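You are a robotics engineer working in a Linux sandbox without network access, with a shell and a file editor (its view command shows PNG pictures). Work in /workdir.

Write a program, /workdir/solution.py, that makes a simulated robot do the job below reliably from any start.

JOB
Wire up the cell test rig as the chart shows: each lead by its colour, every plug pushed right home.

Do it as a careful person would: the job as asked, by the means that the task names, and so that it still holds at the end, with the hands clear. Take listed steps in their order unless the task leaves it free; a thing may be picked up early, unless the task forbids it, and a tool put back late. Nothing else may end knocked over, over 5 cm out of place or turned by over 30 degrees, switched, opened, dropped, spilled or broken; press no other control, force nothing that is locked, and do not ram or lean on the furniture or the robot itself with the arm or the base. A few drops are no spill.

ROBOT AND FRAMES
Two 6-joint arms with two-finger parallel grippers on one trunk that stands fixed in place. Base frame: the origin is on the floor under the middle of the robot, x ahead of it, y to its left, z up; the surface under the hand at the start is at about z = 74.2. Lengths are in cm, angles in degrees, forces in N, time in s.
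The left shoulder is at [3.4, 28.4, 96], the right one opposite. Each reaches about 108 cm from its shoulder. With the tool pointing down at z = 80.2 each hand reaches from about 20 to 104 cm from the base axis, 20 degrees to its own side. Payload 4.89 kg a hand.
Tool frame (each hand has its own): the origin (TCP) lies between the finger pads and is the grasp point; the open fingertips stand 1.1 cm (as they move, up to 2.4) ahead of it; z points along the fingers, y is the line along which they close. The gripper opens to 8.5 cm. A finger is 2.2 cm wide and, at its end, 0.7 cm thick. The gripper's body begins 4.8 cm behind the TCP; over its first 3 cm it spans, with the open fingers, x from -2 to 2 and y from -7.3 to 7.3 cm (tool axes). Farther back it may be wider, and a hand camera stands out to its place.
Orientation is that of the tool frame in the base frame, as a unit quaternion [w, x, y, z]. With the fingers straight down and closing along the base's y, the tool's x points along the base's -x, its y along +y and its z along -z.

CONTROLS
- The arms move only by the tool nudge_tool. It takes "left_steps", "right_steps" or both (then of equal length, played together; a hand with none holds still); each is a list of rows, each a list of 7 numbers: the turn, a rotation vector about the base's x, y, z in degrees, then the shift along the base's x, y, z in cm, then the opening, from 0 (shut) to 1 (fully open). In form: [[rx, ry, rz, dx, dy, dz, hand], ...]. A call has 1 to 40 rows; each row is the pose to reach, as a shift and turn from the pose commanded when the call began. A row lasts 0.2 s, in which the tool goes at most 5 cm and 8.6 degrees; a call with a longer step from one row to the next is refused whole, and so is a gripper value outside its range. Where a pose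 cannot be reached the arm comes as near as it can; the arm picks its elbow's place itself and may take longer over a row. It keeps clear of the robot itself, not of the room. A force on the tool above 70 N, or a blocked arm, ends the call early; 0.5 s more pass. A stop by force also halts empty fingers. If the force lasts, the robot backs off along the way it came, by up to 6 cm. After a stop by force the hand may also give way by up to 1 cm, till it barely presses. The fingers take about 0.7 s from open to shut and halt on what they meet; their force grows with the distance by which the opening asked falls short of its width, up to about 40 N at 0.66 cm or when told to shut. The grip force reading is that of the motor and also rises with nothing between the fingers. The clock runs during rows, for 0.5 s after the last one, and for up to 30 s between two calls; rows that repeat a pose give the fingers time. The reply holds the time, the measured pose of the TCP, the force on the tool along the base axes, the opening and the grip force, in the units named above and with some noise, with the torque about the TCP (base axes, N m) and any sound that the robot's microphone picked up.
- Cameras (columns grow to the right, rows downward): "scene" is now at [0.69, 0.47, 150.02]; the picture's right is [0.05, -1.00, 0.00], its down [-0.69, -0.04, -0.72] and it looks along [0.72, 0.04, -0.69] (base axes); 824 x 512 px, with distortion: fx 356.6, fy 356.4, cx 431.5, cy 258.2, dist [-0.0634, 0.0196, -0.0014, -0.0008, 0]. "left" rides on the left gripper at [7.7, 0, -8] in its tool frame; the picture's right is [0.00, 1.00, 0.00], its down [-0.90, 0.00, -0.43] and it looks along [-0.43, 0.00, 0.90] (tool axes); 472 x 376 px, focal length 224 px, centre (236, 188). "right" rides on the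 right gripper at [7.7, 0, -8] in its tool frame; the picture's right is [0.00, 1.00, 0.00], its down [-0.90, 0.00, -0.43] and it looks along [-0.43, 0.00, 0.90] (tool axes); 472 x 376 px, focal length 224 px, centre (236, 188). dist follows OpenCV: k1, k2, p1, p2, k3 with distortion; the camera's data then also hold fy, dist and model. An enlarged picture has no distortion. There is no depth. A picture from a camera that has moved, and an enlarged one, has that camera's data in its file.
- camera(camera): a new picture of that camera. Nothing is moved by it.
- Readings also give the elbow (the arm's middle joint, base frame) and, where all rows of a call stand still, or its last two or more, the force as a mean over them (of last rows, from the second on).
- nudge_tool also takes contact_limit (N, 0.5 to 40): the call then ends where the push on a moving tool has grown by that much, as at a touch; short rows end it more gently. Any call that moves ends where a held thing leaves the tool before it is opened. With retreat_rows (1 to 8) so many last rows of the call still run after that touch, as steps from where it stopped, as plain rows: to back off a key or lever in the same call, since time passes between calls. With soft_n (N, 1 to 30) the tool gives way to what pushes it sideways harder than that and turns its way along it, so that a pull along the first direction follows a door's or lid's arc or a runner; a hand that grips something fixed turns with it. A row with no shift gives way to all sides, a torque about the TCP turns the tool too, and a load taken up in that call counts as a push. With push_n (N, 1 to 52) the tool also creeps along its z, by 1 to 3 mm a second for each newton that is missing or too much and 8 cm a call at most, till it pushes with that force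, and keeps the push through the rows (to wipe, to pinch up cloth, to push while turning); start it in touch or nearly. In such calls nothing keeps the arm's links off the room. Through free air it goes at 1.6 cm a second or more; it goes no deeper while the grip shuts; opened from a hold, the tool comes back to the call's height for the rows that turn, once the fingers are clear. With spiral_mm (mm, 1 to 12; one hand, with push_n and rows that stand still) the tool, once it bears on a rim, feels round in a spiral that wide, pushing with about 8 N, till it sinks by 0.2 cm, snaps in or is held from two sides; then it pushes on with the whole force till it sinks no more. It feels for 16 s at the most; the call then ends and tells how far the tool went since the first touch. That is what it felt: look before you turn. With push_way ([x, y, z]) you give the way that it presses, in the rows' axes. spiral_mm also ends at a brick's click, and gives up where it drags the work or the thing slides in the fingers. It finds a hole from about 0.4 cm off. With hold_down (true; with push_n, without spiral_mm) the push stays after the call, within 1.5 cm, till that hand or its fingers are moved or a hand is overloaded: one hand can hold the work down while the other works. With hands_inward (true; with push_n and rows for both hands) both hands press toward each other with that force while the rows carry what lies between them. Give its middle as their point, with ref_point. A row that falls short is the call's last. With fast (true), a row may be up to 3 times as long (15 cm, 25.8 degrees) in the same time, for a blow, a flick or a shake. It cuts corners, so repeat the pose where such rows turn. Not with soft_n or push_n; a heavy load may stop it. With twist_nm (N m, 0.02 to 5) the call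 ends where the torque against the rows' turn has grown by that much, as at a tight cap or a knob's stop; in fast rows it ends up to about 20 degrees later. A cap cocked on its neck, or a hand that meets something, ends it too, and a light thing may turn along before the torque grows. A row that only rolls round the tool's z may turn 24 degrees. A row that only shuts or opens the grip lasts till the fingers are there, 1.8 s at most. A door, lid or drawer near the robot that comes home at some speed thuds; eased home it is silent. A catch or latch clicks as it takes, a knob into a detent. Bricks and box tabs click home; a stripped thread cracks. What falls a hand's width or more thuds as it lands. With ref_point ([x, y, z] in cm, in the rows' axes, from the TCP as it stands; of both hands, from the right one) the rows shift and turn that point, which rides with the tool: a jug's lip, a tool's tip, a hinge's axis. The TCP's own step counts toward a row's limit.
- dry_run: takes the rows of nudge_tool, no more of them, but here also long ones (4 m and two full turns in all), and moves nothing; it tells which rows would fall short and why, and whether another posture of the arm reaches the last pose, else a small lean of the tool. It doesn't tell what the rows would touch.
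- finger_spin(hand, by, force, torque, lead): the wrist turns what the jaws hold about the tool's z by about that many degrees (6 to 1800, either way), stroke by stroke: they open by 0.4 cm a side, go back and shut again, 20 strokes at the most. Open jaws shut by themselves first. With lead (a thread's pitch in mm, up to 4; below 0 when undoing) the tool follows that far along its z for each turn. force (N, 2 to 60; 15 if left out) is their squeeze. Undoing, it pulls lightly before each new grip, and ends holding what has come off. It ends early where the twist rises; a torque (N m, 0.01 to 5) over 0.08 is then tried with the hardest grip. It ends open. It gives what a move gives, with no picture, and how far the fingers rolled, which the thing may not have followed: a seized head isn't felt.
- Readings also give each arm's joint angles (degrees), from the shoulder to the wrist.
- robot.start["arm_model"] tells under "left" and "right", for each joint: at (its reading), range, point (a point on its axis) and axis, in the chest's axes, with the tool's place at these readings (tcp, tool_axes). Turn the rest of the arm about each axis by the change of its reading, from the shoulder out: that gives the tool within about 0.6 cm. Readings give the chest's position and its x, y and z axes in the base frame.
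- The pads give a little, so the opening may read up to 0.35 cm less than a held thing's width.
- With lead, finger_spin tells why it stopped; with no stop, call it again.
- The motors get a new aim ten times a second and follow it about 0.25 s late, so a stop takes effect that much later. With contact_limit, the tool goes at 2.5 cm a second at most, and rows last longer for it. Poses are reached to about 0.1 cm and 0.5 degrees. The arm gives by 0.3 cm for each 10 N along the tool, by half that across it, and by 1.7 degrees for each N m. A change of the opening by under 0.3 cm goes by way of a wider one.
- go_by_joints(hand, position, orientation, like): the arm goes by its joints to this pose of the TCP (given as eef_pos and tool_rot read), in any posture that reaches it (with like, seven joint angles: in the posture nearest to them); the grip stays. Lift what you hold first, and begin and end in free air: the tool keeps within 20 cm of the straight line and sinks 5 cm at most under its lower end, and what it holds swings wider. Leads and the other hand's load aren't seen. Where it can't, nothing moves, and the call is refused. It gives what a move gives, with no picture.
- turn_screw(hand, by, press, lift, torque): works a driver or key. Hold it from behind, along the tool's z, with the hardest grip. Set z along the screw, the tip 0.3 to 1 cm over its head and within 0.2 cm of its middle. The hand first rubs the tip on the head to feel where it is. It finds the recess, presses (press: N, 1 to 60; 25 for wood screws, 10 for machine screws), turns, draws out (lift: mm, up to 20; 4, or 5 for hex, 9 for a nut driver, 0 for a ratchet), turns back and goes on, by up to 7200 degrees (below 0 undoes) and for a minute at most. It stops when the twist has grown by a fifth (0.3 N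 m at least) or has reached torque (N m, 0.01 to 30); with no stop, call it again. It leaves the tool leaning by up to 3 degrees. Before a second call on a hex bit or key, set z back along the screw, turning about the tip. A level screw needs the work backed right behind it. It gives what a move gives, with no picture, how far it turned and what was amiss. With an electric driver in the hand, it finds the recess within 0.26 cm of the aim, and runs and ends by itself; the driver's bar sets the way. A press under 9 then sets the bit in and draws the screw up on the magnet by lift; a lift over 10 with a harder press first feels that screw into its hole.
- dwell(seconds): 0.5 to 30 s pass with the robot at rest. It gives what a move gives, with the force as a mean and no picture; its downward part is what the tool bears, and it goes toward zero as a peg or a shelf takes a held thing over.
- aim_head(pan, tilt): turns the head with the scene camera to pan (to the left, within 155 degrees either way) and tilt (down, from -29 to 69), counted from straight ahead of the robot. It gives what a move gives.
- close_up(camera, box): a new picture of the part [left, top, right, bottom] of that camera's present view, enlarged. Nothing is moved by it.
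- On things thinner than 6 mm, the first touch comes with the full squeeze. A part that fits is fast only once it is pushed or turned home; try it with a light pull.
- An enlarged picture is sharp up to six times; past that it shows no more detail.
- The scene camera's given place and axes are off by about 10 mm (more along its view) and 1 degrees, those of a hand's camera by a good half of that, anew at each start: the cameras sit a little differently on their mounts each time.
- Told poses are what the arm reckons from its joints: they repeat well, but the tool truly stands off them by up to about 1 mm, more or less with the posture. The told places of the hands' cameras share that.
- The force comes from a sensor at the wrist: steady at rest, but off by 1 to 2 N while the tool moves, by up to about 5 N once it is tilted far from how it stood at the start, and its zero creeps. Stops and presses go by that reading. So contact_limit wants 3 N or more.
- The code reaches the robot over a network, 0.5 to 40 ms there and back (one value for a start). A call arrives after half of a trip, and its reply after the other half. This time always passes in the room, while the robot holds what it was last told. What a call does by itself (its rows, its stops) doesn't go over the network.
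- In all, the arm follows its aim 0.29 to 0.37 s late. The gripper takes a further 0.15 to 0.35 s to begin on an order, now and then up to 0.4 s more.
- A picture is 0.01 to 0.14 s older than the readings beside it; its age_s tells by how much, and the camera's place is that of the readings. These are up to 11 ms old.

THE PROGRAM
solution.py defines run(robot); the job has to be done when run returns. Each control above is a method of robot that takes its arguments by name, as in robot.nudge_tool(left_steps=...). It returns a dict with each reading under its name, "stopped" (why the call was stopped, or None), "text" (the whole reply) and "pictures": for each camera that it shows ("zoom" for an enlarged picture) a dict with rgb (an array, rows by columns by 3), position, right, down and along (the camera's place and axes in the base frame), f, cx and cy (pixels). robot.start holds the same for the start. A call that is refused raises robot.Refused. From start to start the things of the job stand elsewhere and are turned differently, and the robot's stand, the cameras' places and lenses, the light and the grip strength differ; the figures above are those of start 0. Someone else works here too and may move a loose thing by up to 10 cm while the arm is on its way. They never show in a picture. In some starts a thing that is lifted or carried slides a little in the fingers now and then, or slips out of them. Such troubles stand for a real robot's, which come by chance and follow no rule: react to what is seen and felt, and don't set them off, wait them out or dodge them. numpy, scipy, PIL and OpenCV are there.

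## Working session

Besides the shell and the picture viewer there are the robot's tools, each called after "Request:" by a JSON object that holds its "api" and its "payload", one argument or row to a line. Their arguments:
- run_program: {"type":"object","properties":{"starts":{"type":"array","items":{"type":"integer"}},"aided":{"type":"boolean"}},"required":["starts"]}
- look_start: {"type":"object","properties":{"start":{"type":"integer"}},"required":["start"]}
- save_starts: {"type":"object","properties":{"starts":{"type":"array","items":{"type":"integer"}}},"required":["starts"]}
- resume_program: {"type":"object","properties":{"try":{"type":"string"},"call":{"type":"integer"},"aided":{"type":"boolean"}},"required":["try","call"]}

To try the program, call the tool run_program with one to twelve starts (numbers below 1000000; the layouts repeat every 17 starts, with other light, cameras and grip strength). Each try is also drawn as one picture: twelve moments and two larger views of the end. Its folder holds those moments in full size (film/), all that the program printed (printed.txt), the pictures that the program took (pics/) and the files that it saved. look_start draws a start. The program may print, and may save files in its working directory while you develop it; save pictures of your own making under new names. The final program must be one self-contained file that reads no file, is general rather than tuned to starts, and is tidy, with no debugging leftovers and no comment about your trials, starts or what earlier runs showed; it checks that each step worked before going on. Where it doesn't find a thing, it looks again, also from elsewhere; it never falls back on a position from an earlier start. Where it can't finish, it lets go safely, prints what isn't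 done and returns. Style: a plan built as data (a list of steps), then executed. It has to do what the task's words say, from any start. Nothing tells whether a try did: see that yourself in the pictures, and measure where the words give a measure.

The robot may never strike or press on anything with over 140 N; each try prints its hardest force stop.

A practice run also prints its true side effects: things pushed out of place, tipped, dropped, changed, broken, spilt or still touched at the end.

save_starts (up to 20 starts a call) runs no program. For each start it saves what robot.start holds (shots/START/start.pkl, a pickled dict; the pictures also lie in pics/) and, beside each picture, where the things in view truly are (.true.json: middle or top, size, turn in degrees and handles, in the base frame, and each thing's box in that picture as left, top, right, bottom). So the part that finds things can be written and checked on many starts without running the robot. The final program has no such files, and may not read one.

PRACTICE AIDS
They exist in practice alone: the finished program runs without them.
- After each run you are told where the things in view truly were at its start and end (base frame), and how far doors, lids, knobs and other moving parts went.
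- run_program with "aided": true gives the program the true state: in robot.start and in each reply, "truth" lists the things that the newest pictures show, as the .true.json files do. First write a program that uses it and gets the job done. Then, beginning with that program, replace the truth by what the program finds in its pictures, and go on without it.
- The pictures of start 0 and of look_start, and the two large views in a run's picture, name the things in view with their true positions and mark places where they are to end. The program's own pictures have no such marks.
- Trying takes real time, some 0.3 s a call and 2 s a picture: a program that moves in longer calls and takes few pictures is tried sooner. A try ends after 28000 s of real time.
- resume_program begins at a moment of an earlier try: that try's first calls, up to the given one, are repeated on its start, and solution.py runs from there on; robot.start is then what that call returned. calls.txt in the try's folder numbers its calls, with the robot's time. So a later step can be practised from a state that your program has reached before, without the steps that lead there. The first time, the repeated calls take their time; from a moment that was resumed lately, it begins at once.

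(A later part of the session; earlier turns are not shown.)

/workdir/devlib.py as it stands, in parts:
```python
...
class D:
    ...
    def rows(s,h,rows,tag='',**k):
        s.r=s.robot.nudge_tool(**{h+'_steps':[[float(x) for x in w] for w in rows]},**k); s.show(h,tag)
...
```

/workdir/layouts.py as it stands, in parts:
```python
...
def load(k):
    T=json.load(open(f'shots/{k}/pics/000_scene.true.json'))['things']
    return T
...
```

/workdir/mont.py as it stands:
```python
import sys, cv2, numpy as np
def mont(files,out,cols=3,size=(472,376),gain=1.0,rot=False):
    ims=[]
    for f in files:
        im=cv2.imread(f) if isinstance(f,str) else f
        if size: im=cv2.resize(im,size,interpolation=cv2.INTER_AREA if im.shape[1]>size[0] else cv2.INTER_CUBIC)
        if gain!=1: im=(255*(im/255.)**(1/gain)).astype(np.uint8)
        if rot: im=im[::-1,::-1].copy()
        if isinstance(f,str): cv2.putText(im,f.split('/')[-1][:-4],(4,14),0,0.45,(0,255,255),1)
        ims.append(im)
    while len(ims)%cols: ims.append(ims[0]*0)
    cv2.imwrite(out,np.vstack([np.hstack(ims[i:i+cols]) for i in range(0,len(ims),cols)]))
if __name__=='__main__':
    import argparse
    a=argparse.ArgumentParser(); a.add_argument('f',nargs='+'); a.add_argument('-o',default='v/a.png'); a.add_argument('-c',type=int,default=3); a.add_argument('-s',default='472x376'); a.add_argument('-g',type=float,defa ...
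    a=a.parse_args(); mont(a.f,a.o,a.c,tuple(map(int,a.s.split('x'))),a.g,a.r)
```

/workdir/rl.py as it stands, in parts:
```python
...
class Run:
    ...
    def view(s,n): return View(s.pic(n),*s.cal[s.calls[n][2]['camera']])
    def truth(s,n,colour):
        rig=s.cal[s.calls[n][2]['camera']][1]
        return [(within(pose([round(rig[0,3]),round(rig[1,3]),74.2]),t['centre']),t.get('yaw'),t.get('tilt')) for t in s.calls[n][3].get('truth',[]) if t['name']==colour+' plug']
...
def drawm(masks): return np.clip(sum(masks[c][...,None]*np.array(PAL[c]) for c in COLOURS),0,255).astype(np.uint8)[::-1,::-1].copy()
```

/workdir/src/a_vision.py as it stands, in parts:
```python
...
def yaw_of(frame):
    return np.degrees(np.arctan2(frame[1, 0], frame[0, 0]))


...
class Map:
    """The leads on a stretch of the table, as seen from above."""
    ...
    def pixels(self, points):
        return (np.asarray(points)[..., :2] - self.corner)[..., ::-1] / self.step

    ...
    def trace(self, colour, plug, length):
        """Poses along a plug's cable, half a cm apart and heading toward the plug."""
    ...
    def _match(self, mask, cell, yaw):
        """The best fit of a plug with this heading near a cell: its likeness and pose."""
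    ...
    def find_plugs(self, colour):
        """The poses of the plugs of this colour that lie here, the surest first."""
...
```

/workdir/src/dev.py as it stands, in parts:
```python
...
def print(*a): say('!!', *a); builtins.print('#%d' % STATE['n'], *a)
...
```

```bash
cd /workdir; cp solution.py src/keep_010.py; grep -n -B14 -A8 'blocked' runs/010_start1/trace.txt | cut -c1-260 | head -60; echo; grep -n -B12 -A6 'blocked' runs/010_start16/trace.txt | cut -c1-260 | head -60
```

```text
28-#92 t106     l {} [76.35, 9.59, 76.75] F [-0.2, -0.1, 3.3] w 2.55 
29-#94 t109     l {} [76.4, 9.64, 77.04] F [0.3, 0.8, 4.8] w 1.37 
30-#97 t115     l {'contact_limit': 9} [78.53, 5.9, 80.68] F [0.5, 0.4, -0.3] w 1.32 
31-#98 t115   held [0.54 0.05 -2.10 y0.1 p-11.9] -> [0.33 0.01 -2.21 y1.3 p-13.2] [1.0] err [-0.24 -0.04  0.08] yaw 0 tilt 90
32-#100 t119     l {'contact_limit': 7} [80.98, 5.96, 80.82] F [0.2, -0.2, 0.2] w 1.32 ['stopped in row 8 (left hand):']
33-#101 t120     l {} [81.2, 5.96, 80.86] F [-8.3, 0.9, 0.8] w 1.32 
34-#102 t122     l {} [81.52, 5.96, 80.88] F [-11.9, 1.8, 1.4] w 1.32 ['heard: snap']
35-#103 t123     l {} [81.55, 5.96, 80.88] F [-21.0, 3.7, 4.0] w 1.32 
36-#104 t124     l {} [81.53, 5.97, 80.85] F [-8.6, 1.6, 0.8] w 1.32 
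37-#105 t125     l {} [81.52, 5.97, 80.84] F [-5.1, 0.4, 0.7] w 1.29 
38-#106 t127     l {} [81.52, 5.97, 80.85] F [0.6, -0.4, -0.1] w 2.55 
39-#109 t130   gap black 4 0.0 [0.86] err [ 0.02 -0.    0.01] yaw 0 tilt 91
40-#112 t134 survey red[-10,-13,-30] gre[-7,13,0, -8,20,9] blu[-10,-38,-27, -6,-31,-27] yel[-16,25,-30, -12,32,-30] bla[14,-54,-66]
41-#112 t134 STEP plug black 9 [13.70 -54.20 0.60 y-66.0 p-0.0]
42:#116 t140     r {} [51.85, -45.44, 99.08] F [0.2, -1.9, -0.4] w 2.52 ['the right forearm leant on something, up to 61 N', 'stops so far: 1', 'stopped in row 8 (right hand): the arm was blocked (forearm on something outside); the commanded pose is now the me
43:#116 t140 !! plug, black lead: the right hand was stopped: stopped in row 8 (right hand): the arm was blocked (forearm on something outside); the commanded pose is now the measured one
44-#117 t142     r {} [34.01, -44.98, 102.01] F [1.4, 0.0, -0.1] w 2.52 ['stops so far: 1']
45-#119 t142 survey red[-10,-13,-30] gre[-7,13,0, -8,20,9] blu[-10,-38,-27, -6,-31,-27] yel[-16,25,-30, -12,32,-30] bla[-15,-9,-27]
46-#119 t142 PLAN p:red5 p:bla9 p:gre2 p:gre1 b:yel p:yel7 p:yel8 b:blu p:blu0 p:blu3
47-#119 t142 STEP plug red 5 [-10.50 -13.20 0.60 y-30.0 p-0.0]
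48-#123 t150     l {} [72.57, -10.78, 91.21] F [-0.2, -0.1, 0.2] w 2.55 ['stops so far: 1']
49-#125 t151     l {} [72.75, -10.65, 82.28] F [-0.2, -0.1, 0.3] w 2.55 ['stops so far: 1']
50-#126 t151   table fit [-10.54 -13.17 0.52 y-32.9 p2.9] 0.93 err [ 0.07 -0.06 -0.17] yaw 177 tilt 91
51-#126 t151   landing [-0.45  2.5   0.  ]

29-#95 t111     l {'contact_limit': 9} [73.58, 0.93, 80.72] F [0.9, 0.4, 0.1] w 1.44 
30-#96 t111   held [0.51 0.05 -2.10 y-0.1 p-10.9] -> [0.47 0.04 -2.07 y0.0 p-11.7] [1.0] err [-0.02 -0.03 -0.03] yaw 0 tilt 89
31-#98 t115     l {'contact_limit': 7} [76.05, 1.0, 80.68] F [-5.6, 1.0, 0.4] w 1.44 
32-#99 t116     l {} [76.46, 0.98, 80.67] F [-7.4, 1.3, 0.5] w 1.44 ['heard: snap']
33-#100 t117     l {} [76.63, 1.0, 80.69] F [-17.9, 3.3, 3.4] w 1.44 
34-#101 t118     l {} [76.64, 1.0, 80.7] F [-21.1, 3.7, 4.0] w 1.44 
35-#102 t120     l {} [76.62, 1.01, 80.68] F [-8.9, 1.9, 2.2] w 1.44 
36-#103 t121     l {} [76.62, 1.01, 80.67] F [-6.1, 1.6, 1.6] w 1.44 
37-#104 t123     l {} [76.62, 1.01, 80.67] F [0.8, 0.7, 0.5] w 2.53 
38-#107 t126   gap black 4 0.01 [1.0] err [-0.09  0.04  0.02] yaw 0 tilt 90
39-#110 t130 survey red[-6,-13,-12] gre[-6,15,-9, -5,23,-9] blu[-1,-31,-6, -2,-39,-6] yel[-6,40,33, -2,34,33] bla[13,-52,96]
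40-#110 t130 STEP plug black 9 [13.00 -52.20 0.60 y96.0 p0.0]
41:#114 t136     r {} [60.44, -49.86, 97.07] F [-1.0, -1.6, -0.5] w 2.53 ['the right forearm leant on something, up to 75 N', 'stops so far: 1', 'stopped in row 10 (right hand): the arm was blocked; the commanded pose is now the measured one']
42:#114 t136 !! plug, black lead: the right hand was stopped: stopped in row 10 (right hand): the arm was blocked; the commanded pose is now the measured one
43-#115 t138     r {} [34.03, -45.04, 101.93] F [-0.3, -1.0, -0.8] w 2.53 ['stops so far: 1']
44-#117 t138 survey red[-6,-13,-12] gre[-6,15,-9, -5,23,-9] blu[-1,-31,-6, -2,-39,-6] yel[-6,40,33, -2,34,33] bla[13,-52,96]
45-#117 t138 PLAN p:bla9 p:red5 p:gre2 p:gre1 b:yel p:yel7 p:yel8 b:blu p:blu0 p:blu3
46-#117 t138 STEP plug black 9 [13.00 -52.10 0.60 y96.0 p0.0]
47:#121 t144     r {} [61.26, -48.6, 96.99] F [-0.6, -1.6, -0.9] w 2.53 ['the right forearm leant on something, up to 75 N', 'hardest press of base, trunk or arm so far: 41 N', 'stops so far: 2', 'stopped in row 10 (right hand): the arm was blocked; the comman
48:#121 t144 !! plug, black lead: the right hand was stopped: stopped in row 10 (right hand): the arm was blocked; the commanded pose is now the measured one
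49-#122 t147     r {} [34.02, -44.95, 102.03] F [-0.2, -1.4, -1.1] w 2.53 ['hardest press of base, trunk or arm so far: 41 N', 'stops so far: 2']
50-#124 t147 survey red[-5,-13,-12] gre[-6,15,-9, -5,23,-9] blu[-1,-31,-6, -2,-39,-6] yel[-6,40,33, -2,34,33] bla[13,-52,96]
51-#124 t147 PLAN d:bla p:bla9 p:red5 p:gre2 p:gre1 b:yel p:yel7 p:yel8 b:blu p:blu0 p:blu3
52-#124 t147 STEP draw_out black None [13.00 -52.10 0.60 y96.0 p0.0]
53-#124 t147 !! draw_out, black lead: no hand can get at the cable
54-#126 t147 survey red[-6,-13,-12] gre[-6,15,-9, -5,23,-9] blu[-1,-31,-6, -2,-39,-6] yel[-6,40,33, -2,34,33] bla[13,-52,96]
55-#126 t147 PLAN p:bla9 p:red5 p:gre2 p:gre1 b:yel p:yel7 p:yel8 b:blu p:blu0 p:blu3
56-#126 t147 STEP plug black 9 [13.00 -52.20 0.60 y96.0 p0.0]
57:#130 t156     r {} [60.3, -49.8, 97.09] F [-0.8, -1.7, -0.3] w 2.53 ['the right forearm leant on something, up to 64 N', 'hardest press of base, trunk or arm so far: 41 N', 'stops so far: 3', 'stopped in row 9 (right hand): the arm was blocked; the commande
58:#130 t156 !! plug, black lead: the right hand was stopped: stopped in row 9 (right hand): the arm was blocked; the commanded pose is now the measured one
59-#131 t159     r {} [34.01, -45.03, 102.01] F [-0.1, -1.1, -0.5] w 2.53 ['hardest press of base, trunk or arm so far: 41 N', 'stops so far: 3']
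60-#133 t159 survey red[-6,-13,-12] gre[-6,15,-9, -5,23,-9] blu[-1,-31,-6, -2,-39,-6] yel[-6,40,33, -2,34,33] bla[13,-52,96]
61-#133 t159 PLAN d:bla p:bla9 p:gre2 p:red5 p:gre1 b:yel p:yel7 p:yel8 b:blu p:blu0 p:blu3
62-#133 t159 STEP draw_out black None [13.00 -52.20 0.60 y96.0 p0.0]
63-#133 t159 !! draw_out, black lead: no hand can get at the cable
64-#135 t159 survey red[-6,-13,-12] gre[-6,15,-9, -5,23,-9] blu[-1,-31,-6, -2,-39,-6] yel[-6,40,33, -2,34,33] bla[13,-52,96]
65-#135 t159 PLAN p:bla9 p:red5 p:gre2 p:gre1 b:yel p:yel7 p:yel8 b:blu p:blu0 p:blu3
66-#135 t159 STEP plug black 9 [13.00 -52.20 0.60 y96.0 p0.0]
67:#139 t167     r {} [60.22, -49.86, 97.17] F [-0.5, -0.4, -0.4] w 2.53 ['the right forearm leant on something, up to 69 N', 'hardest press of base, trunk or arm so far: 41 N', 'stops so far: 4', 'stopped in row 9 (right hand): the arm was blocked; the comman
68:#139 t167 !! plug, black lead: the right hand was stopped: stopped in row 9 (right hand): the arm was blocked; the commanded pose is now the measured one
69-#140 t170     r {} [34.0, -45.0, 101.93] F [-0.4, -1.2, -0.9] w 2.53 ['the right forearm leant on something, up to 6 N', 'hardest press of base, trunk or arm so far: 41 N', 'stops so far: 4']
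70-#142 t170 survey red[-6,-13,-12] gre[-6,15,-9, -5,23,-9] blu[-1,-31,-6, -2,-39,-6] yel[-6,40,33, -2,34,33] bla[13,-52,96]
71-#142 t170 PLAN d:bla p:bla9 p:red5 p:gre2 p:gre1 b:yel p:yel7 p:yel8 b:blu p:blu0 p:blu3
72-#142 t170 STEP draw_out black None [13.00 -52.10 0.60 y96.0 p0.0]
73-#142 t170 !! draw_out, black lead: no hand can get at the cable
74-#144 t170 survey red[-6,-13,-12] gre[-6,15,-9, -5,23,-9] blu[-1,-31,-6, -2,-39,-6] yel[-6,40,33, -2,34,33] bla[13,-52,96]
75-#144 t170 PLAN p:bla9 p:red5 p:gre2 p:gre1 b:yel p:yel7 p:yel8 b:blu p:blu0 p:blu3
76-#144 t170 STEP plug black 9 [13.00 -52.20 0.60 y96.0 p0.0]
77:#148 t178     r {} [60.2, -49.84, 97.14] F [-0.8, -0.9, -0.6] w 2.53 ['the right forearm leant on something, up to 64 N', 'hardest press of base, trunk or arm so far: 41 N', 'stops so far: 5', 'stopped in row 9 (right hand): the arm was blocked; the command
78:#148 t178 !! plug, black lead: the right hand was stopped: stopped in row 9 (right hand): the arm was blocked; the commanded pose is now the measured one
79-#149 t181     r {} [34.0, -45.01, 102.07] F [0.0, -1.2, -0.8] w 2.53 ['the right forearm leant on something, up to 6 N', 'hardest press of base, trunk or arm so far: 41 N', 'stops so far: 5']
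80-#151 t181 survey red[-5,-13,-12] gre[-6,15,-9, -5,23,-9] blu[-1,-31,-6, -2,-39,-6] yel[-6,40,33, -2,34,33] bla[13,-52,96]
81-#151 t181 PLAN d:bla p:bla9 p:red5 p:gre2 p:gre1 b:yel p:yel7 p:yel8 b:blu p:blu0 p:blu3
82-#151 t181 STEP draw_out black None [13.00 -52.20 0.60 y96.0 p0.0]
83-#151 t181 !! draw_out, black lead: no hand can get at the cable
84-#153 t181 survey red[-6,-13,-12] gre[-6,15,-9, -5,23,-9] blu[-1,-31,-6, -2,-39,-6] yel[-2,34,33, -6,40,33] bla[13,-52,96]
85-#153 t181 PLAN p:bla9 p:red5 p:gre2 p:gre1 b:yel p:yel7 p:yel8 b:blu p:blu0 p:blu3
86-#153 t181 STEP plug black 9 [13.00 -52.20 0.60 y96.0 p0.0]
87:#157 t189     r {} [60.19, -49.77, 97.14] F [-1.0, -1.0, -1.4] w 2.53 ['the right forearm leant on something, up to 55 N', 'hardest press of base, trunk or arm so far: 41 N', 'stops so far: 6', 'stopped in row 9 (right hand): the arm was blocked; the comman
88:#157 t189 !! plug, black lead: the right hand was stopped: stopped in row 9 (right hand): the arm was blocked; the commanded pose is now the measured one
```

View /workdir/runs/010_start16/film.png

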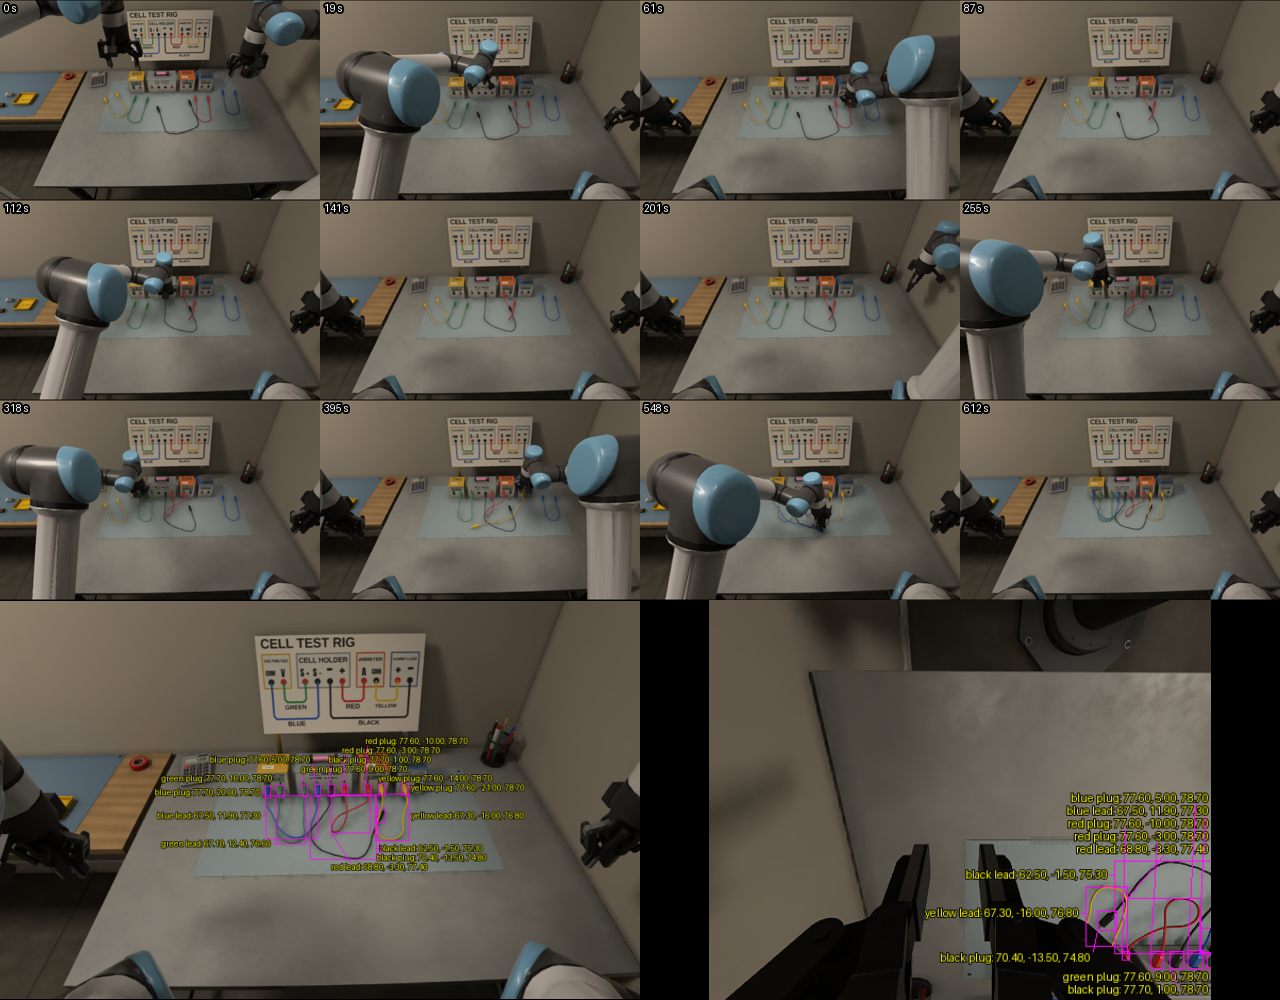

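```bash
cd /workdir && grep -l 'leant' runs/*/trace.txt runs/*/printed.txt 2>/dev/null; python3 - <<'E'
from rl import *
for d,ns in (('010_start1',(115,116,117)),('010_start16',(114,115,121,139,140))):
    r=Run(d)
    for n in ns:
        l=r.calls[n]
        if l[1]=='nudge_tool': print(d,n,l[3]['right_eef_pos'],l[3]['right_tool_rot'],l[3]['right_joint angles'],l[3]['right_elbow'])
print(r.calls[114][3]['text'])
s=pickle.load(open('shots/16/start.pkl','rb'))
for k,v in s['arm_model']['right'].items(): print(k,np.array(v))
for k,v in s['arm_model']['left'].items(): print(k,np.array(v))
E
python3 - <<'E'
import cv2,numpy as np
ims=[]
for i in range(17):
    im=cv2.imread(f'/workdir/shots/{i}/pics/000_scene.png'); im=cv2.resize(im,(412,256),interpolation=cv2.INTER_AREA); im=(255*(im/255.)**.7).astype(np.uint8); cv2.putText(im,str(i),(5,250),0,.8,(0,0,255),2); ims.append(im)
ims+=[ims[0]*0]*3
cv2.imwrite('/workdir/v/all_scene.jpg',np.vstack([np.hstack(ims[i:i+4]) for i in range(0,20,4)]))
E
```

```text
runs/010_start1/trace.txt
runs/010_start16/trace.txt
010_start1 116 [51.85, -45.44, 99.08] [0.026, 0.159, 0.987, -0.008] [-21.0, -4.3, 0.0, 117.9, 116.8, 90.4, -2.7] [3.3, -40.19, 138.41]
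010_start1 117 [34.01, -44.98, 102.01] [0.002, 0.001, 1.0, -0.002] [-34.4, -34.8, 0.0, 131.8, 97.3, 90.1, -34.3] [-13.59, -27.71, 130.9]
010_start16 114 [60.44, -49.86, 97.07] [0.039, -0.374, 0.927, 0.018] [-24.4, 9.3, 0.0, 106.4, 117.3, 85.4, -68.2] [12.61, -44.21, 137.89]
010_start16 115 [34.03, -45.04, 101.93] [0.001, -0.002, 1.0, 0.001] [-34.7, -34.6, 0.0, 131.7, 97.2, 89.9, -34.9] [-13.5, -27.7, 131.01]
010_start16 121 [61.26, -48.6, 96.99] [0.039, -0.384, 0.922, 0.021] [-22.9, 10.2, 0.0, 105.4, 117.0, 85.2, -68.1] [13.2, -44.3, 137.8]
010_start16 139 [60.22, -49.86, 97.17] [0.04, -0.372, 0.927, 0.019] [-24.6, 8.9, 0.0, 106.8, 117.2, 85.2, -68.3] [12.29, -44.11, 138.0]
010_start16 140 [34.0, -45.0, 101.93] [0.001, 0.002, 1.0, 0.001] [-34.6, -34.6, 0.0, 131.7, 97.1, 89.9, -34.5] [-13.49, -27.68, 131.01]
time_s: 135.5
left_eef_pos: [33.96, 44.91, 102.08]
left_tool_rot: [0.001, 0.0, 1.0, -0.001]
left_force: [0.0, -0.1, -0.3]
left_moment: [0.01, 0.02, -0.01]
left_width: 2.53
left_grip_force: 0.0
left_joint angles: [-34.5, -34.7, 0.0, 131.6, 96.8, 89.9, -34.5]
left_elbow: [-13.61, 27.7, 130.91]
right_eef_pos: [60.44, -49.86, 97.07]
right_tool_rot: [0.039, -0.374, 0.927, 0.018]
right_force: [-1.0, -1.6, -0.5]
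right_moment: [0.25, -0.12, 0.0]
right_width: 2.53
right_grip_force: 0.1
right_joint angles: [-24.4, 9.3, 0.0, 106.4, 117.3, 85.4, -68.2]
right_elbow: [12.61, -44.21, 137.89]
right joints allow a turn about the tool's z of: [240.0, -100.0]
the right forearm leant on something, up to 75 N
chest position: [-0.01, -0.0, 95.99]
chest axes: [[1.0, 0.0001, 0.0003], [-0.0001, 1.0, 0.0], [-0.0003, 0.0, 1.0]]
head pan, tilt: [0.0, 45.1]
stops so far: 1
stopped in row 10 (right hand): the arm was blocked; the commanded pose is now the measured one
at [ -1.68   0.4    0.   101.64 102.08  90.05  -1.57]
range [[-170.  170.]
 [ -95.  112.]
 [   0.    0.]
 [   2.  164.]
 [ -66.  273.]
 [-170.  170.]
 [-175.  175.]]
point [[  6.   -42.     0.  ]
 [  6.41 -28.21   0.  ]
 [  6.41 -28.21   0.  ]
 [  6.32 -41.31  42.5 ]
 [ 44.64 -42.44  34.32]
 [ 45.01 -29.74  34.32]
 [ 55.02 -30.04  24.32]]
axis [[ 0.    0.    1.  ]
 [ 0.03  1.    0.  ]
 [ 0.    0.    0.  ]
 [ 0.03  1.    0.  ]
 [-0.03 -1.    0.  ]
 [-1.    0.03 -0.  ]
 [ 0.   -0.   -1.  ]]
slides [False False False False False False False]
tcp [ 55.02 -30.06  10.12]
tool_axes [[-1.  0. -0.]
 [ 0.  1. -0.]
 [ 0. -0. -1.]]
at [14.53  4.94  0.   87.11 92.05 89.98 14.52]
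range [[-170.  170.]
 [ -95.  112.]
 [   0.    0.]
 [   2.  164.]
 [ -66.  273.]
 [-170.  170.]
 [-175.  175.]]
point [[ 6.   42.    0.  ]
 [ 2.54 28.64  0.  ]
 [ 2.54 28.64  0.  ]
 [ 9.37 40.4  42.34]
 [47.29 30.58 40.93]
 [44.11 18.28 40.93]
 [53.79 15.77 30.93]]
axis [[ 0.    0.   -1.  ]
 [ 0.25  0.97  0.  ]
 [ 0.    0.    0.  ]
 [ 0.25  0.97  0.  ]
 [-0.25 -0.97  0.  ]
 [ 0.97 -0.25 -0.  ]
 [ 0.    0.    1.  ]]
slides [False False False False False False False]
tcp [53.78 15.77 16.73]
tool_axes [[-1.  0.  0.]
 [ 0.  1. -0.]
 [-0. -0. -1.]]
```

View /workdir/v/all_scene.jpg

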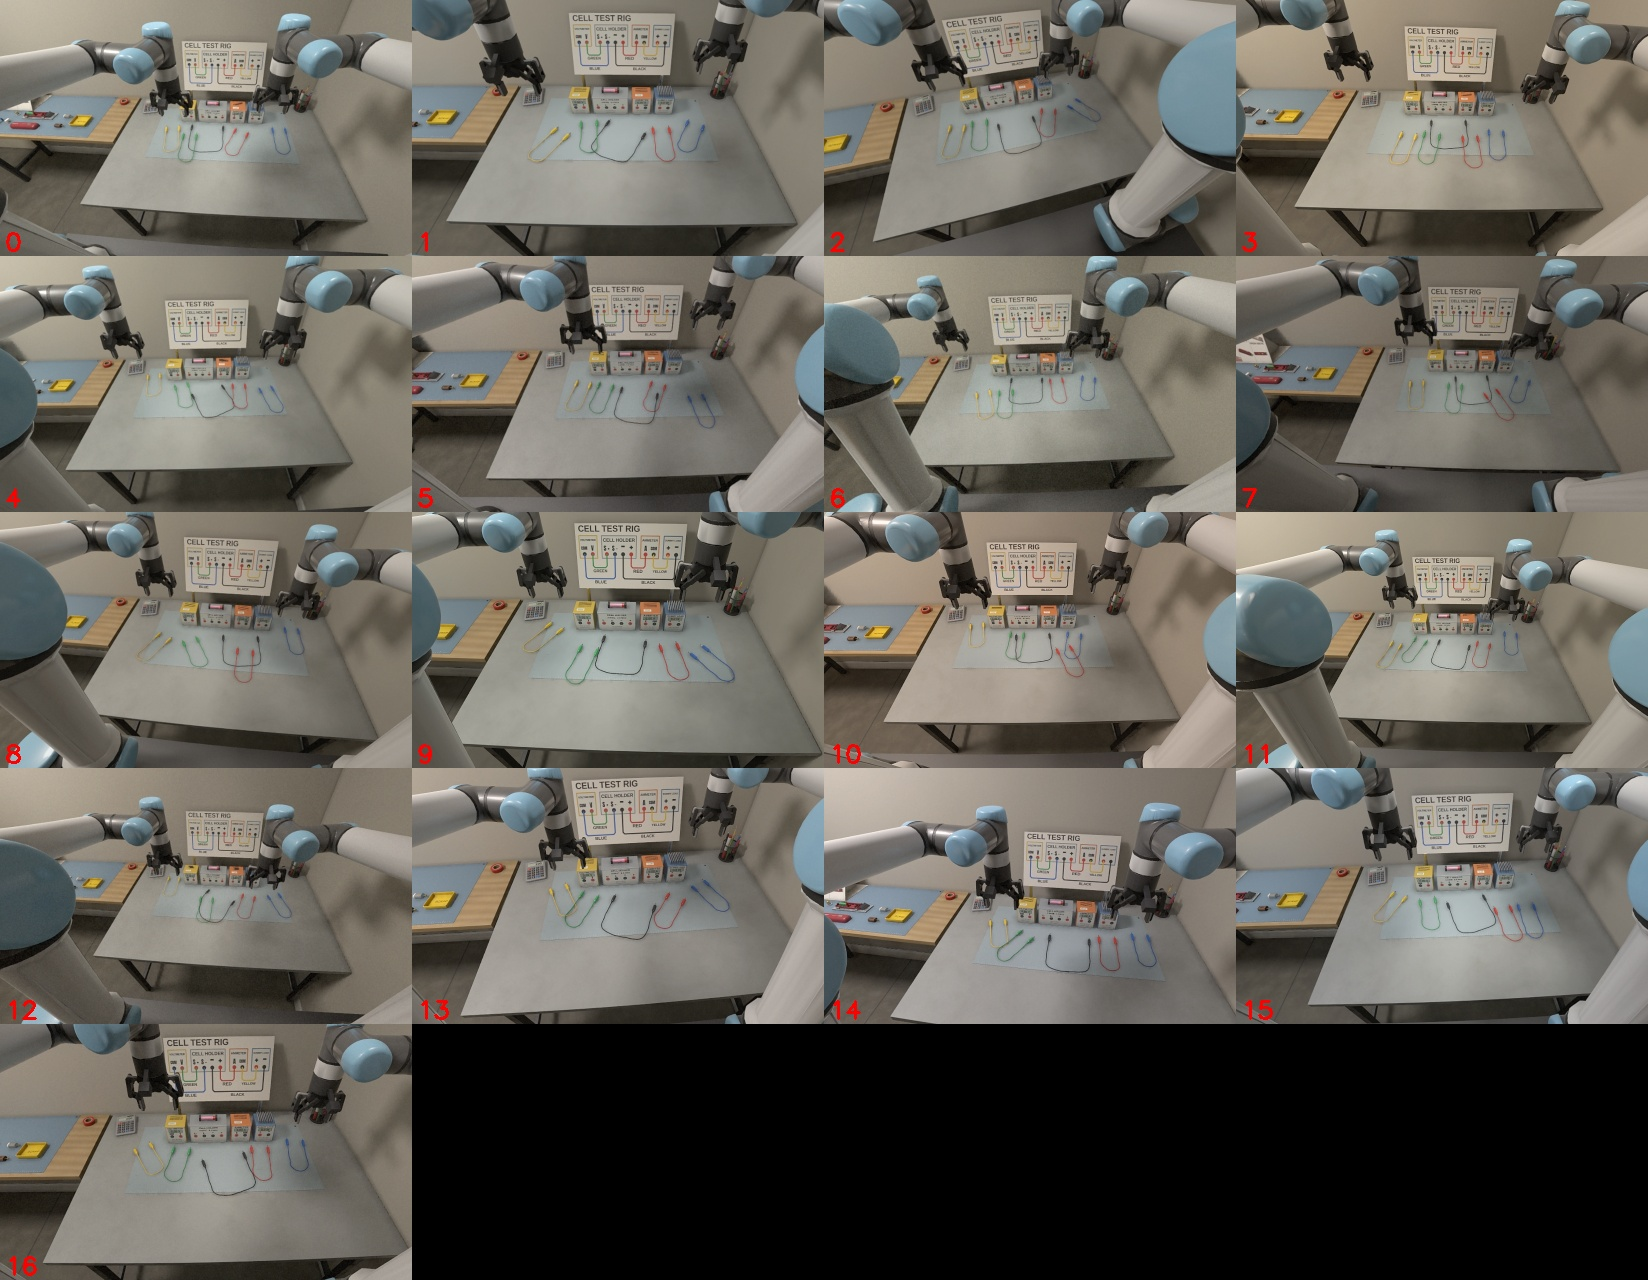

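```bash
cd /workdir && cat > fk.py <<'E'
from rl import *
def fk(model,q):
    pts=np.array(model['point'],float); ax=np.array(model['axis'],float); pts=np.vstack([pts,model['tcp']])
    for i,d in enumerate(np.array(q)-model['at']):
        if not ax[i].any(): continue
        R=Rotation.from_rotvec(ax[i]/np.linalg.norm(ax[i])*d,degrees=True).as_matrix()
        pts[i+1:]=(pts[i+1:]-pts[i])@R.T+pts[i]; ax[i+1:]=ax[i+1:]@R.T
    return pts+[0,0,96],ax
def model(d): return pickle.load(open('/workdir/shots/%d/start.pkl'%(int(d.split('start')[-1])%17),'rb'))['arm_model']
if __name__=='__main__':
  for d in sorted(glob.glob('/workdir/runs/'+sys.argv[1])):
    r=Run(d); m=model(d)['right']; y0=r.cal['right'][1][1,3]; rows=[]
    for n,l in r.calls.items():
        if l[1]=='nudge_tool' and 'right_steps' in l[2]:
            p,_=fk(m,l[3]['right_joint angles']); rows.append((round(p[4,1]-y0,1),round(p[3,1]-y0,1),n,'LEANT' if 'leant' in l[3]['text'] else '',np.round(l[3]['right_eef_pos']).tolist(),np.round(p[4]).tolist()))
    s=pickle.load(open('/workdir/shots/%d/start.pkl'%(int(d.split('start')[-1])%17),'rb'))
    print(d[-11:],round(y0,1),'at start',round(m['point'][4][1]-y0,1), s['right_eef_pos'])
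    seen=[]
    for x in sorted(rows):
        if x[4] not in seen and len(seen)<3: seen.append(x[4]); print('    ',*x)
E
python3 fk.py '0[01][09]_*'
```

```text
009_start10 2.0 at start -40.6 [62.47, -25.37, 113.1]
     -51.8 -29.7 2  [34.0, -45.0, 102.0] [19.0, -50.0, 126.0]
     -36.0 -39.9 157  [76.0, -20.0, 84.0] [63.0, -34.0, 106.0]
     -35.8 -40.1 168  [81.0, -20.0, 91.0] [68.0, -34.0, 113.0]
009_start12 2.0 at start -32.1 [53.95, -15.21, 105.33]
     -51.8 -29.8 222  [34.0, -45.0, 102.0] [19.0, -50.0, 126.0]
     -44.5 -43.9 305  [78.0, -28.0, 82.0] [64.0, -43.0, 104.0]
     -44.4 -43.9 314  [79.0, -28.0, 77.0] [64.0, -42.0, 98.0]
/009_start3 -3.0 at start -41.7 [57.29, -32.85, 108.89]
     -46.9 -24.8 360  [34.0, -45.0, 102.0] [19.0, -50.0, 126.0]
     -40.1 -39.2 344  [77.0, -31.0, 82.0] [61.0, -43.0, 103.0]
     -40.1 -39.2 345  [77.0, -31.0, 79.0] [62.0, -43.0, 101.0]
/009_start4 2.0 at start -38.5 [54.86, -22.7, 114.38]
     -51.8 -29.7 2  [34.0, -45.0, 102.0] [19.0, -50.0, 126.0]
     -43.7 -43.4 300  [77.0, -28.0, 91.0] [63.0, -42.0, 113.0]
     -43.6 -43.4 304  [77.0, -28.0, 82.0] [63.0, -42.0, 103.0]
/009_start7 -7.9 at start -30.4 [50.24, -24.87, 108.17]
     -41.9 -37.9 312  [66.0, -41.0, 77.0] [49.0, -50.0, 98.0]
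     -41.9 -37.1 310  [66.0, -41.0, 82.0] [49.0, -50.0, 104.0]
     -41.9 -36.8 316  [65.0, -41.0, 84.0] [49.0, -50.0, 106.0]
/009_start8 2.1 at start -38.9 [58.01, -23.15, 103.78]
     -51.9 -29.9 80  [34.0, -45.0, 102.0] [19.0, -50.0, 126.0]
     -46.3 -44.9 354  [79.0, -32.0, 77.0] [64.0, -44.0, 98.0]
     -46.3 -44.7 356  [79.0, -32.0, 84.0] [64.0, -44.0, 105.0]
/010_start0 2.0 at start -32.9 [53.68, -16.12, 109.28]
     -51.9 -29.9 415  [34.0, -45.0, 102.0] [19.0, -50.0, 126.0]
     -42.9 -43.1 315  [78.0, -28.0, 91.0] [63.0, -41.0, 113.0]
     -42.8 -43.1 319  [78.0, -28.0, 82.0] [63.0, -41.0, 103.0]
/010_start1 2.0 at start -41.7 [60.54, -26.7, 113.82]
     -55.1 -42.2 116 LEANT [52.0, -45.0, 99.0] [37.0, -53.0, 123.0]
     -51.9 -29.7 418  [34.0, -45.0, 102.0] [19.0, -50.0, 126.0]
     -41.5 -42.5 326  [77.0, -29.0, 82.0] [63.0, -40.0, 104.0]
010_start10 2.0 at start -40.6 [62.47, -25.37, 113.1]
     -51.9 -29.8 320  [34.0, -45.0, 102.0] [19.0, -50.0, 126.0]
     -36.0 -39.8 224  [79.0, -20.0, 81.0] [66.0, -34.0, 103.0]
     -35.8 -40.1 421  [81.0, -20.0, 91.0] [68.0, -34.0, 113.0]
010_start13 -8.0 at start -36.5 [67.01, -32.46, 108.08]
     -41.9 -19.8 48  [34.0, -45.0, 102.0] [19.0, -50.0, 126.0]
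     -41.7 -37.2 335  [73.0, -37.0, 82.0] [56.0, -50.0, 104.0]
     -41.7 -37.1 333  [73.0, -36.0, 82.0] [57.0, -50.0, 104.0]
010_start14 -3.1 at start -30.4 [52.7, -19.15, 111.58]
     -46.8 -24.6 300  [34.0, -45.0, 102.0] [19.0, -50.0, 126.0]
     -43.8 -41.0 310  [84.0, -35.0, 79.0] [68.0, -47.0, 100.0]
     -43.8 -40.9 307  [84.0, -35.0, 82.0] [68.0, -47.0, 104.0]
010_start15 -8.0 at start -35.2 [63.56, -30.93, 108.39]
     -41.9 -19.9 137  [34.0, -45.0, 102.0] [19.0, -50.0, 126.0]
     -37.4 -35.2 357  [72.0, -26.0, 84.0] [55.0, -45.0, 103.0]
     -37.3 -35.3 358  [73.0, -26.0, 80.0] [56.0, -45.0, 100.0]
010_start16 -3.0 at start -39.5 [55.03, -30.05, 106.13]
     -55.9 -41.2 148 LEANT [60.0, -50.0, 97.0] [45.0, -59.0, 121.0]
     -55.1 -41.4 166 LEANT [62.0, -48.0, 97.0] [46.0, -58.0, 121.0]
     -55.1 -41.3 121 LEANT [61.0, -49.0, 97.0] [46.0, -58.0, 121.0]
/010_start2 -8.0 at start -31.4 [57.12, -26.26, 107.11]
     -45.1 -38.4 318  [68.0, -40.0, 82.0] [51.0, -53.0, 105.0]
     -45.0 -38.9 321  [68.0, -40.0, 79.0] [51.0, -53.0, 101.0]
     -44.7 -39.2 322  [68.0, -40.0, 77.0] [51.0, -53.0, 99.0]
/010_start5 -8.0 at start -35.5 [62.79, -31.31, 113.88]
     -41.9 -19.8 105  [34.0, -45.0, 102.0] [19.0, -50.0, 126.0]
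     -37.9 -35.7 313  [60.0, -34.0, 77.0] [44.0, -46.0, 98.0]
     -37.9 -35.0 315  [60.0, -34.0, 84.0] [44.0, -46.0, 105.0]
/010_start6 2.1 at start -34.7 [53.06, -17.98, 111.32]
     -51.9 -30.0 48  [34.0, -45.0, 102.0] [19.0, -50.0, 126.0]
     -41.6 -42.6 302  [79.0, -28.0, 91.0] [65.0, -39.0, 113.0]
     -41.6 -42.5 304  [79.0, -28.0, 82.0] [64.0, -39.0, 104.0]
/010_start9 2.1 at start -33.5 [53.4, -16.75, 113.97]
     -52.0 -29.9 342  [34.0, -45.0, 102.0] [19.0, -50.0, 126.0]
     -43.4 -43.4 333  [68.0, -25.0, 79.0] [54.0, -41.0, 101.0]
     -43.3 -43.3 328  [68.0, -25.0, 91.0] [54.0, -41.0, 113.0]
```

```bash
cd /workdir; cat mont.py; cat > t4.py <<'E'
from rl import *
ims=[]
for d,n0 in (('010_start16',110),('010_start1',112)):
    r=Run(d); l=[l for l in r.log if l[1]=='survey' and l[0]==n0][0]
    m=Map([r.view(n) for n in l[2]],(-50,18),(-60,60))
    for p in m.find_plugs('black'):
        cell=np.round(m.pixels(p[:3,3])[::-1]).astype(int); print(d,p[:2,3],yaw_of(p),m._match(m.masks['black'],cell,yaw_of(p))[0],len(m.trace('black',p,30)))
    print([r.truth(n,'black') for n in l[2]])
    ims.append(np.hstack([cv2.imread(glob.glob(r.d+'/map*_%d.jpg'%n0)[0])[:560,400:],drawm(m.masks)[:560,400:]]))
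cv2.imwrite('v/a.jpg',np.vstack(ims))
E
python3 t4.py; python3 - <<'E'
import pickle
for i in range(17):
    p=pickle.load(open(f'/workdir/shots/{i}/start.pkl','rb'))['pictures']['scene']; print(i,p['position'],round(p['f']),p['rgb'].shape)
E
```

```text
import sys, cv2, numpy as np
def mont(files,out,cols=3,size=(472,376),gain=1.0,rot=False):
    ims=[]
    for f in files:
        im=cv2.imread(f) if isinstance(f,str) else f
        if size: im=cv2.resize(im,size,interpolation=cv2.INTER_AREA if im.shape[1]>size[0] else cv2.INTER_CUBIC)
        if gain!=1: im=(255*(im/255.)**(1/gain)).astype(np.uint8)
        if rot: im=im[::-1,::-1].copy()
        if isinstance(f,str): cv2.putText(im,f.split('/')[-1][:-4],(4,14),0,0.45,(0,255,255),1)
        ims.append(im)
    while len(ims)%cols: ims.append(ims[0]*0)
    cv2.imwrite(out,np.vstack([np.hstack(ims[i:i+cols]) for i in range(0,len(ims),cols)]))
if __name__=='__main__':
    import argparse
    a=argparse.ArgumentParser(); a.add_argument('f',nargs='+'); a.add_argument('-o',default='v/a.png'); a.add_argument('-c',type=int,default=3); a.add_argument('-s',default='472x376'); a.add_argument('-g',type=float,default=1); a.add_argument('-r',action='store_true')
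    a=a.parse_args(); mont(a.f,a.o,a.c,tuple(map(int,a.s.split('x'))),a.g,a.r)
010_start16 [ 13.  -52.1] 96.00000000000001 0.7407758 2
010_start16 [-10.3 -10.2] 12.0 0.7075372 1
[[(array([-1.3,  4. ,  4.5]), -90.0, 90), (array([ -9.1, -10.1,   0.6]), -81.0, 90)], [(array([-1.3,  4. ,  4.5]), -90.0, 90), (array([ -9.1, -10.1,   0.6]), -81.0, 90)]]
010_start1 [ 13.7 -54.2] -66.00000000000003 0.5727194 9
010_start1 [ 13.7 -50.7] 66.0 0.5292777 9
[[(array([-1.4,  4. ,  4.5]), -90.0, 91), (array([-14.8,  -9.7,   0.6]), -119.0, 90)], [(array([-1.4,  4. ,  4.5]), -90.0, 91), (array([-14.8,  -9.7,   0.6]), -119.0, 90)]]
0 [  0.69   0.47 150.02] 357 (512, 824, 3)
1 [ 5.6000e-01 -1.0000e-01  1.4977e+02] 448 (512, 824, 3)
2 [ -0.29  -2.22 148.97] 373 (512, 824, 3)
3 [ 6.7000e-01 -8.0000e-02  1.4995e+02] 403 (512, 824, 3)
4 [  0.82  -0.37 150.21] 370 (512, 824, 3)
5 [  0.35  -0.41 149.47] 382 (512, 824, 3)
6 [  0.49  -0.24 149.67] 354 (512, 824, 3)
7 [1.2000e-01 2.5000e-01 1.4912e+02] 342 (512, 824, 3)
8 [  0.31   0.83 149.45] 377 (512, 824, 3)
9 [  0.66   0.26 149.96] 470 (512, 824, 3)
10 [ 5.5000e-01 -2.0000e-02  1.4976e+02] 381 (512, 824, 3)
11 [  0.69   0.21 149.99] 350 (512, 824, 3)
12 [  0.67   0.63 149.99] 343 (512, 824, 3)
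13 [  0.44  -0.62 149.62] 449 (512, 824, 3)
14 [  1.44   1.24 151.71] 448 (512, 824, 3)
15 [ 4.6000e-01 -1.2000e-01  1.4962e+02] 418 (512, 824, 3)
16 [  0.42  -0.   149.56] 454 (512, 824, 3)
```

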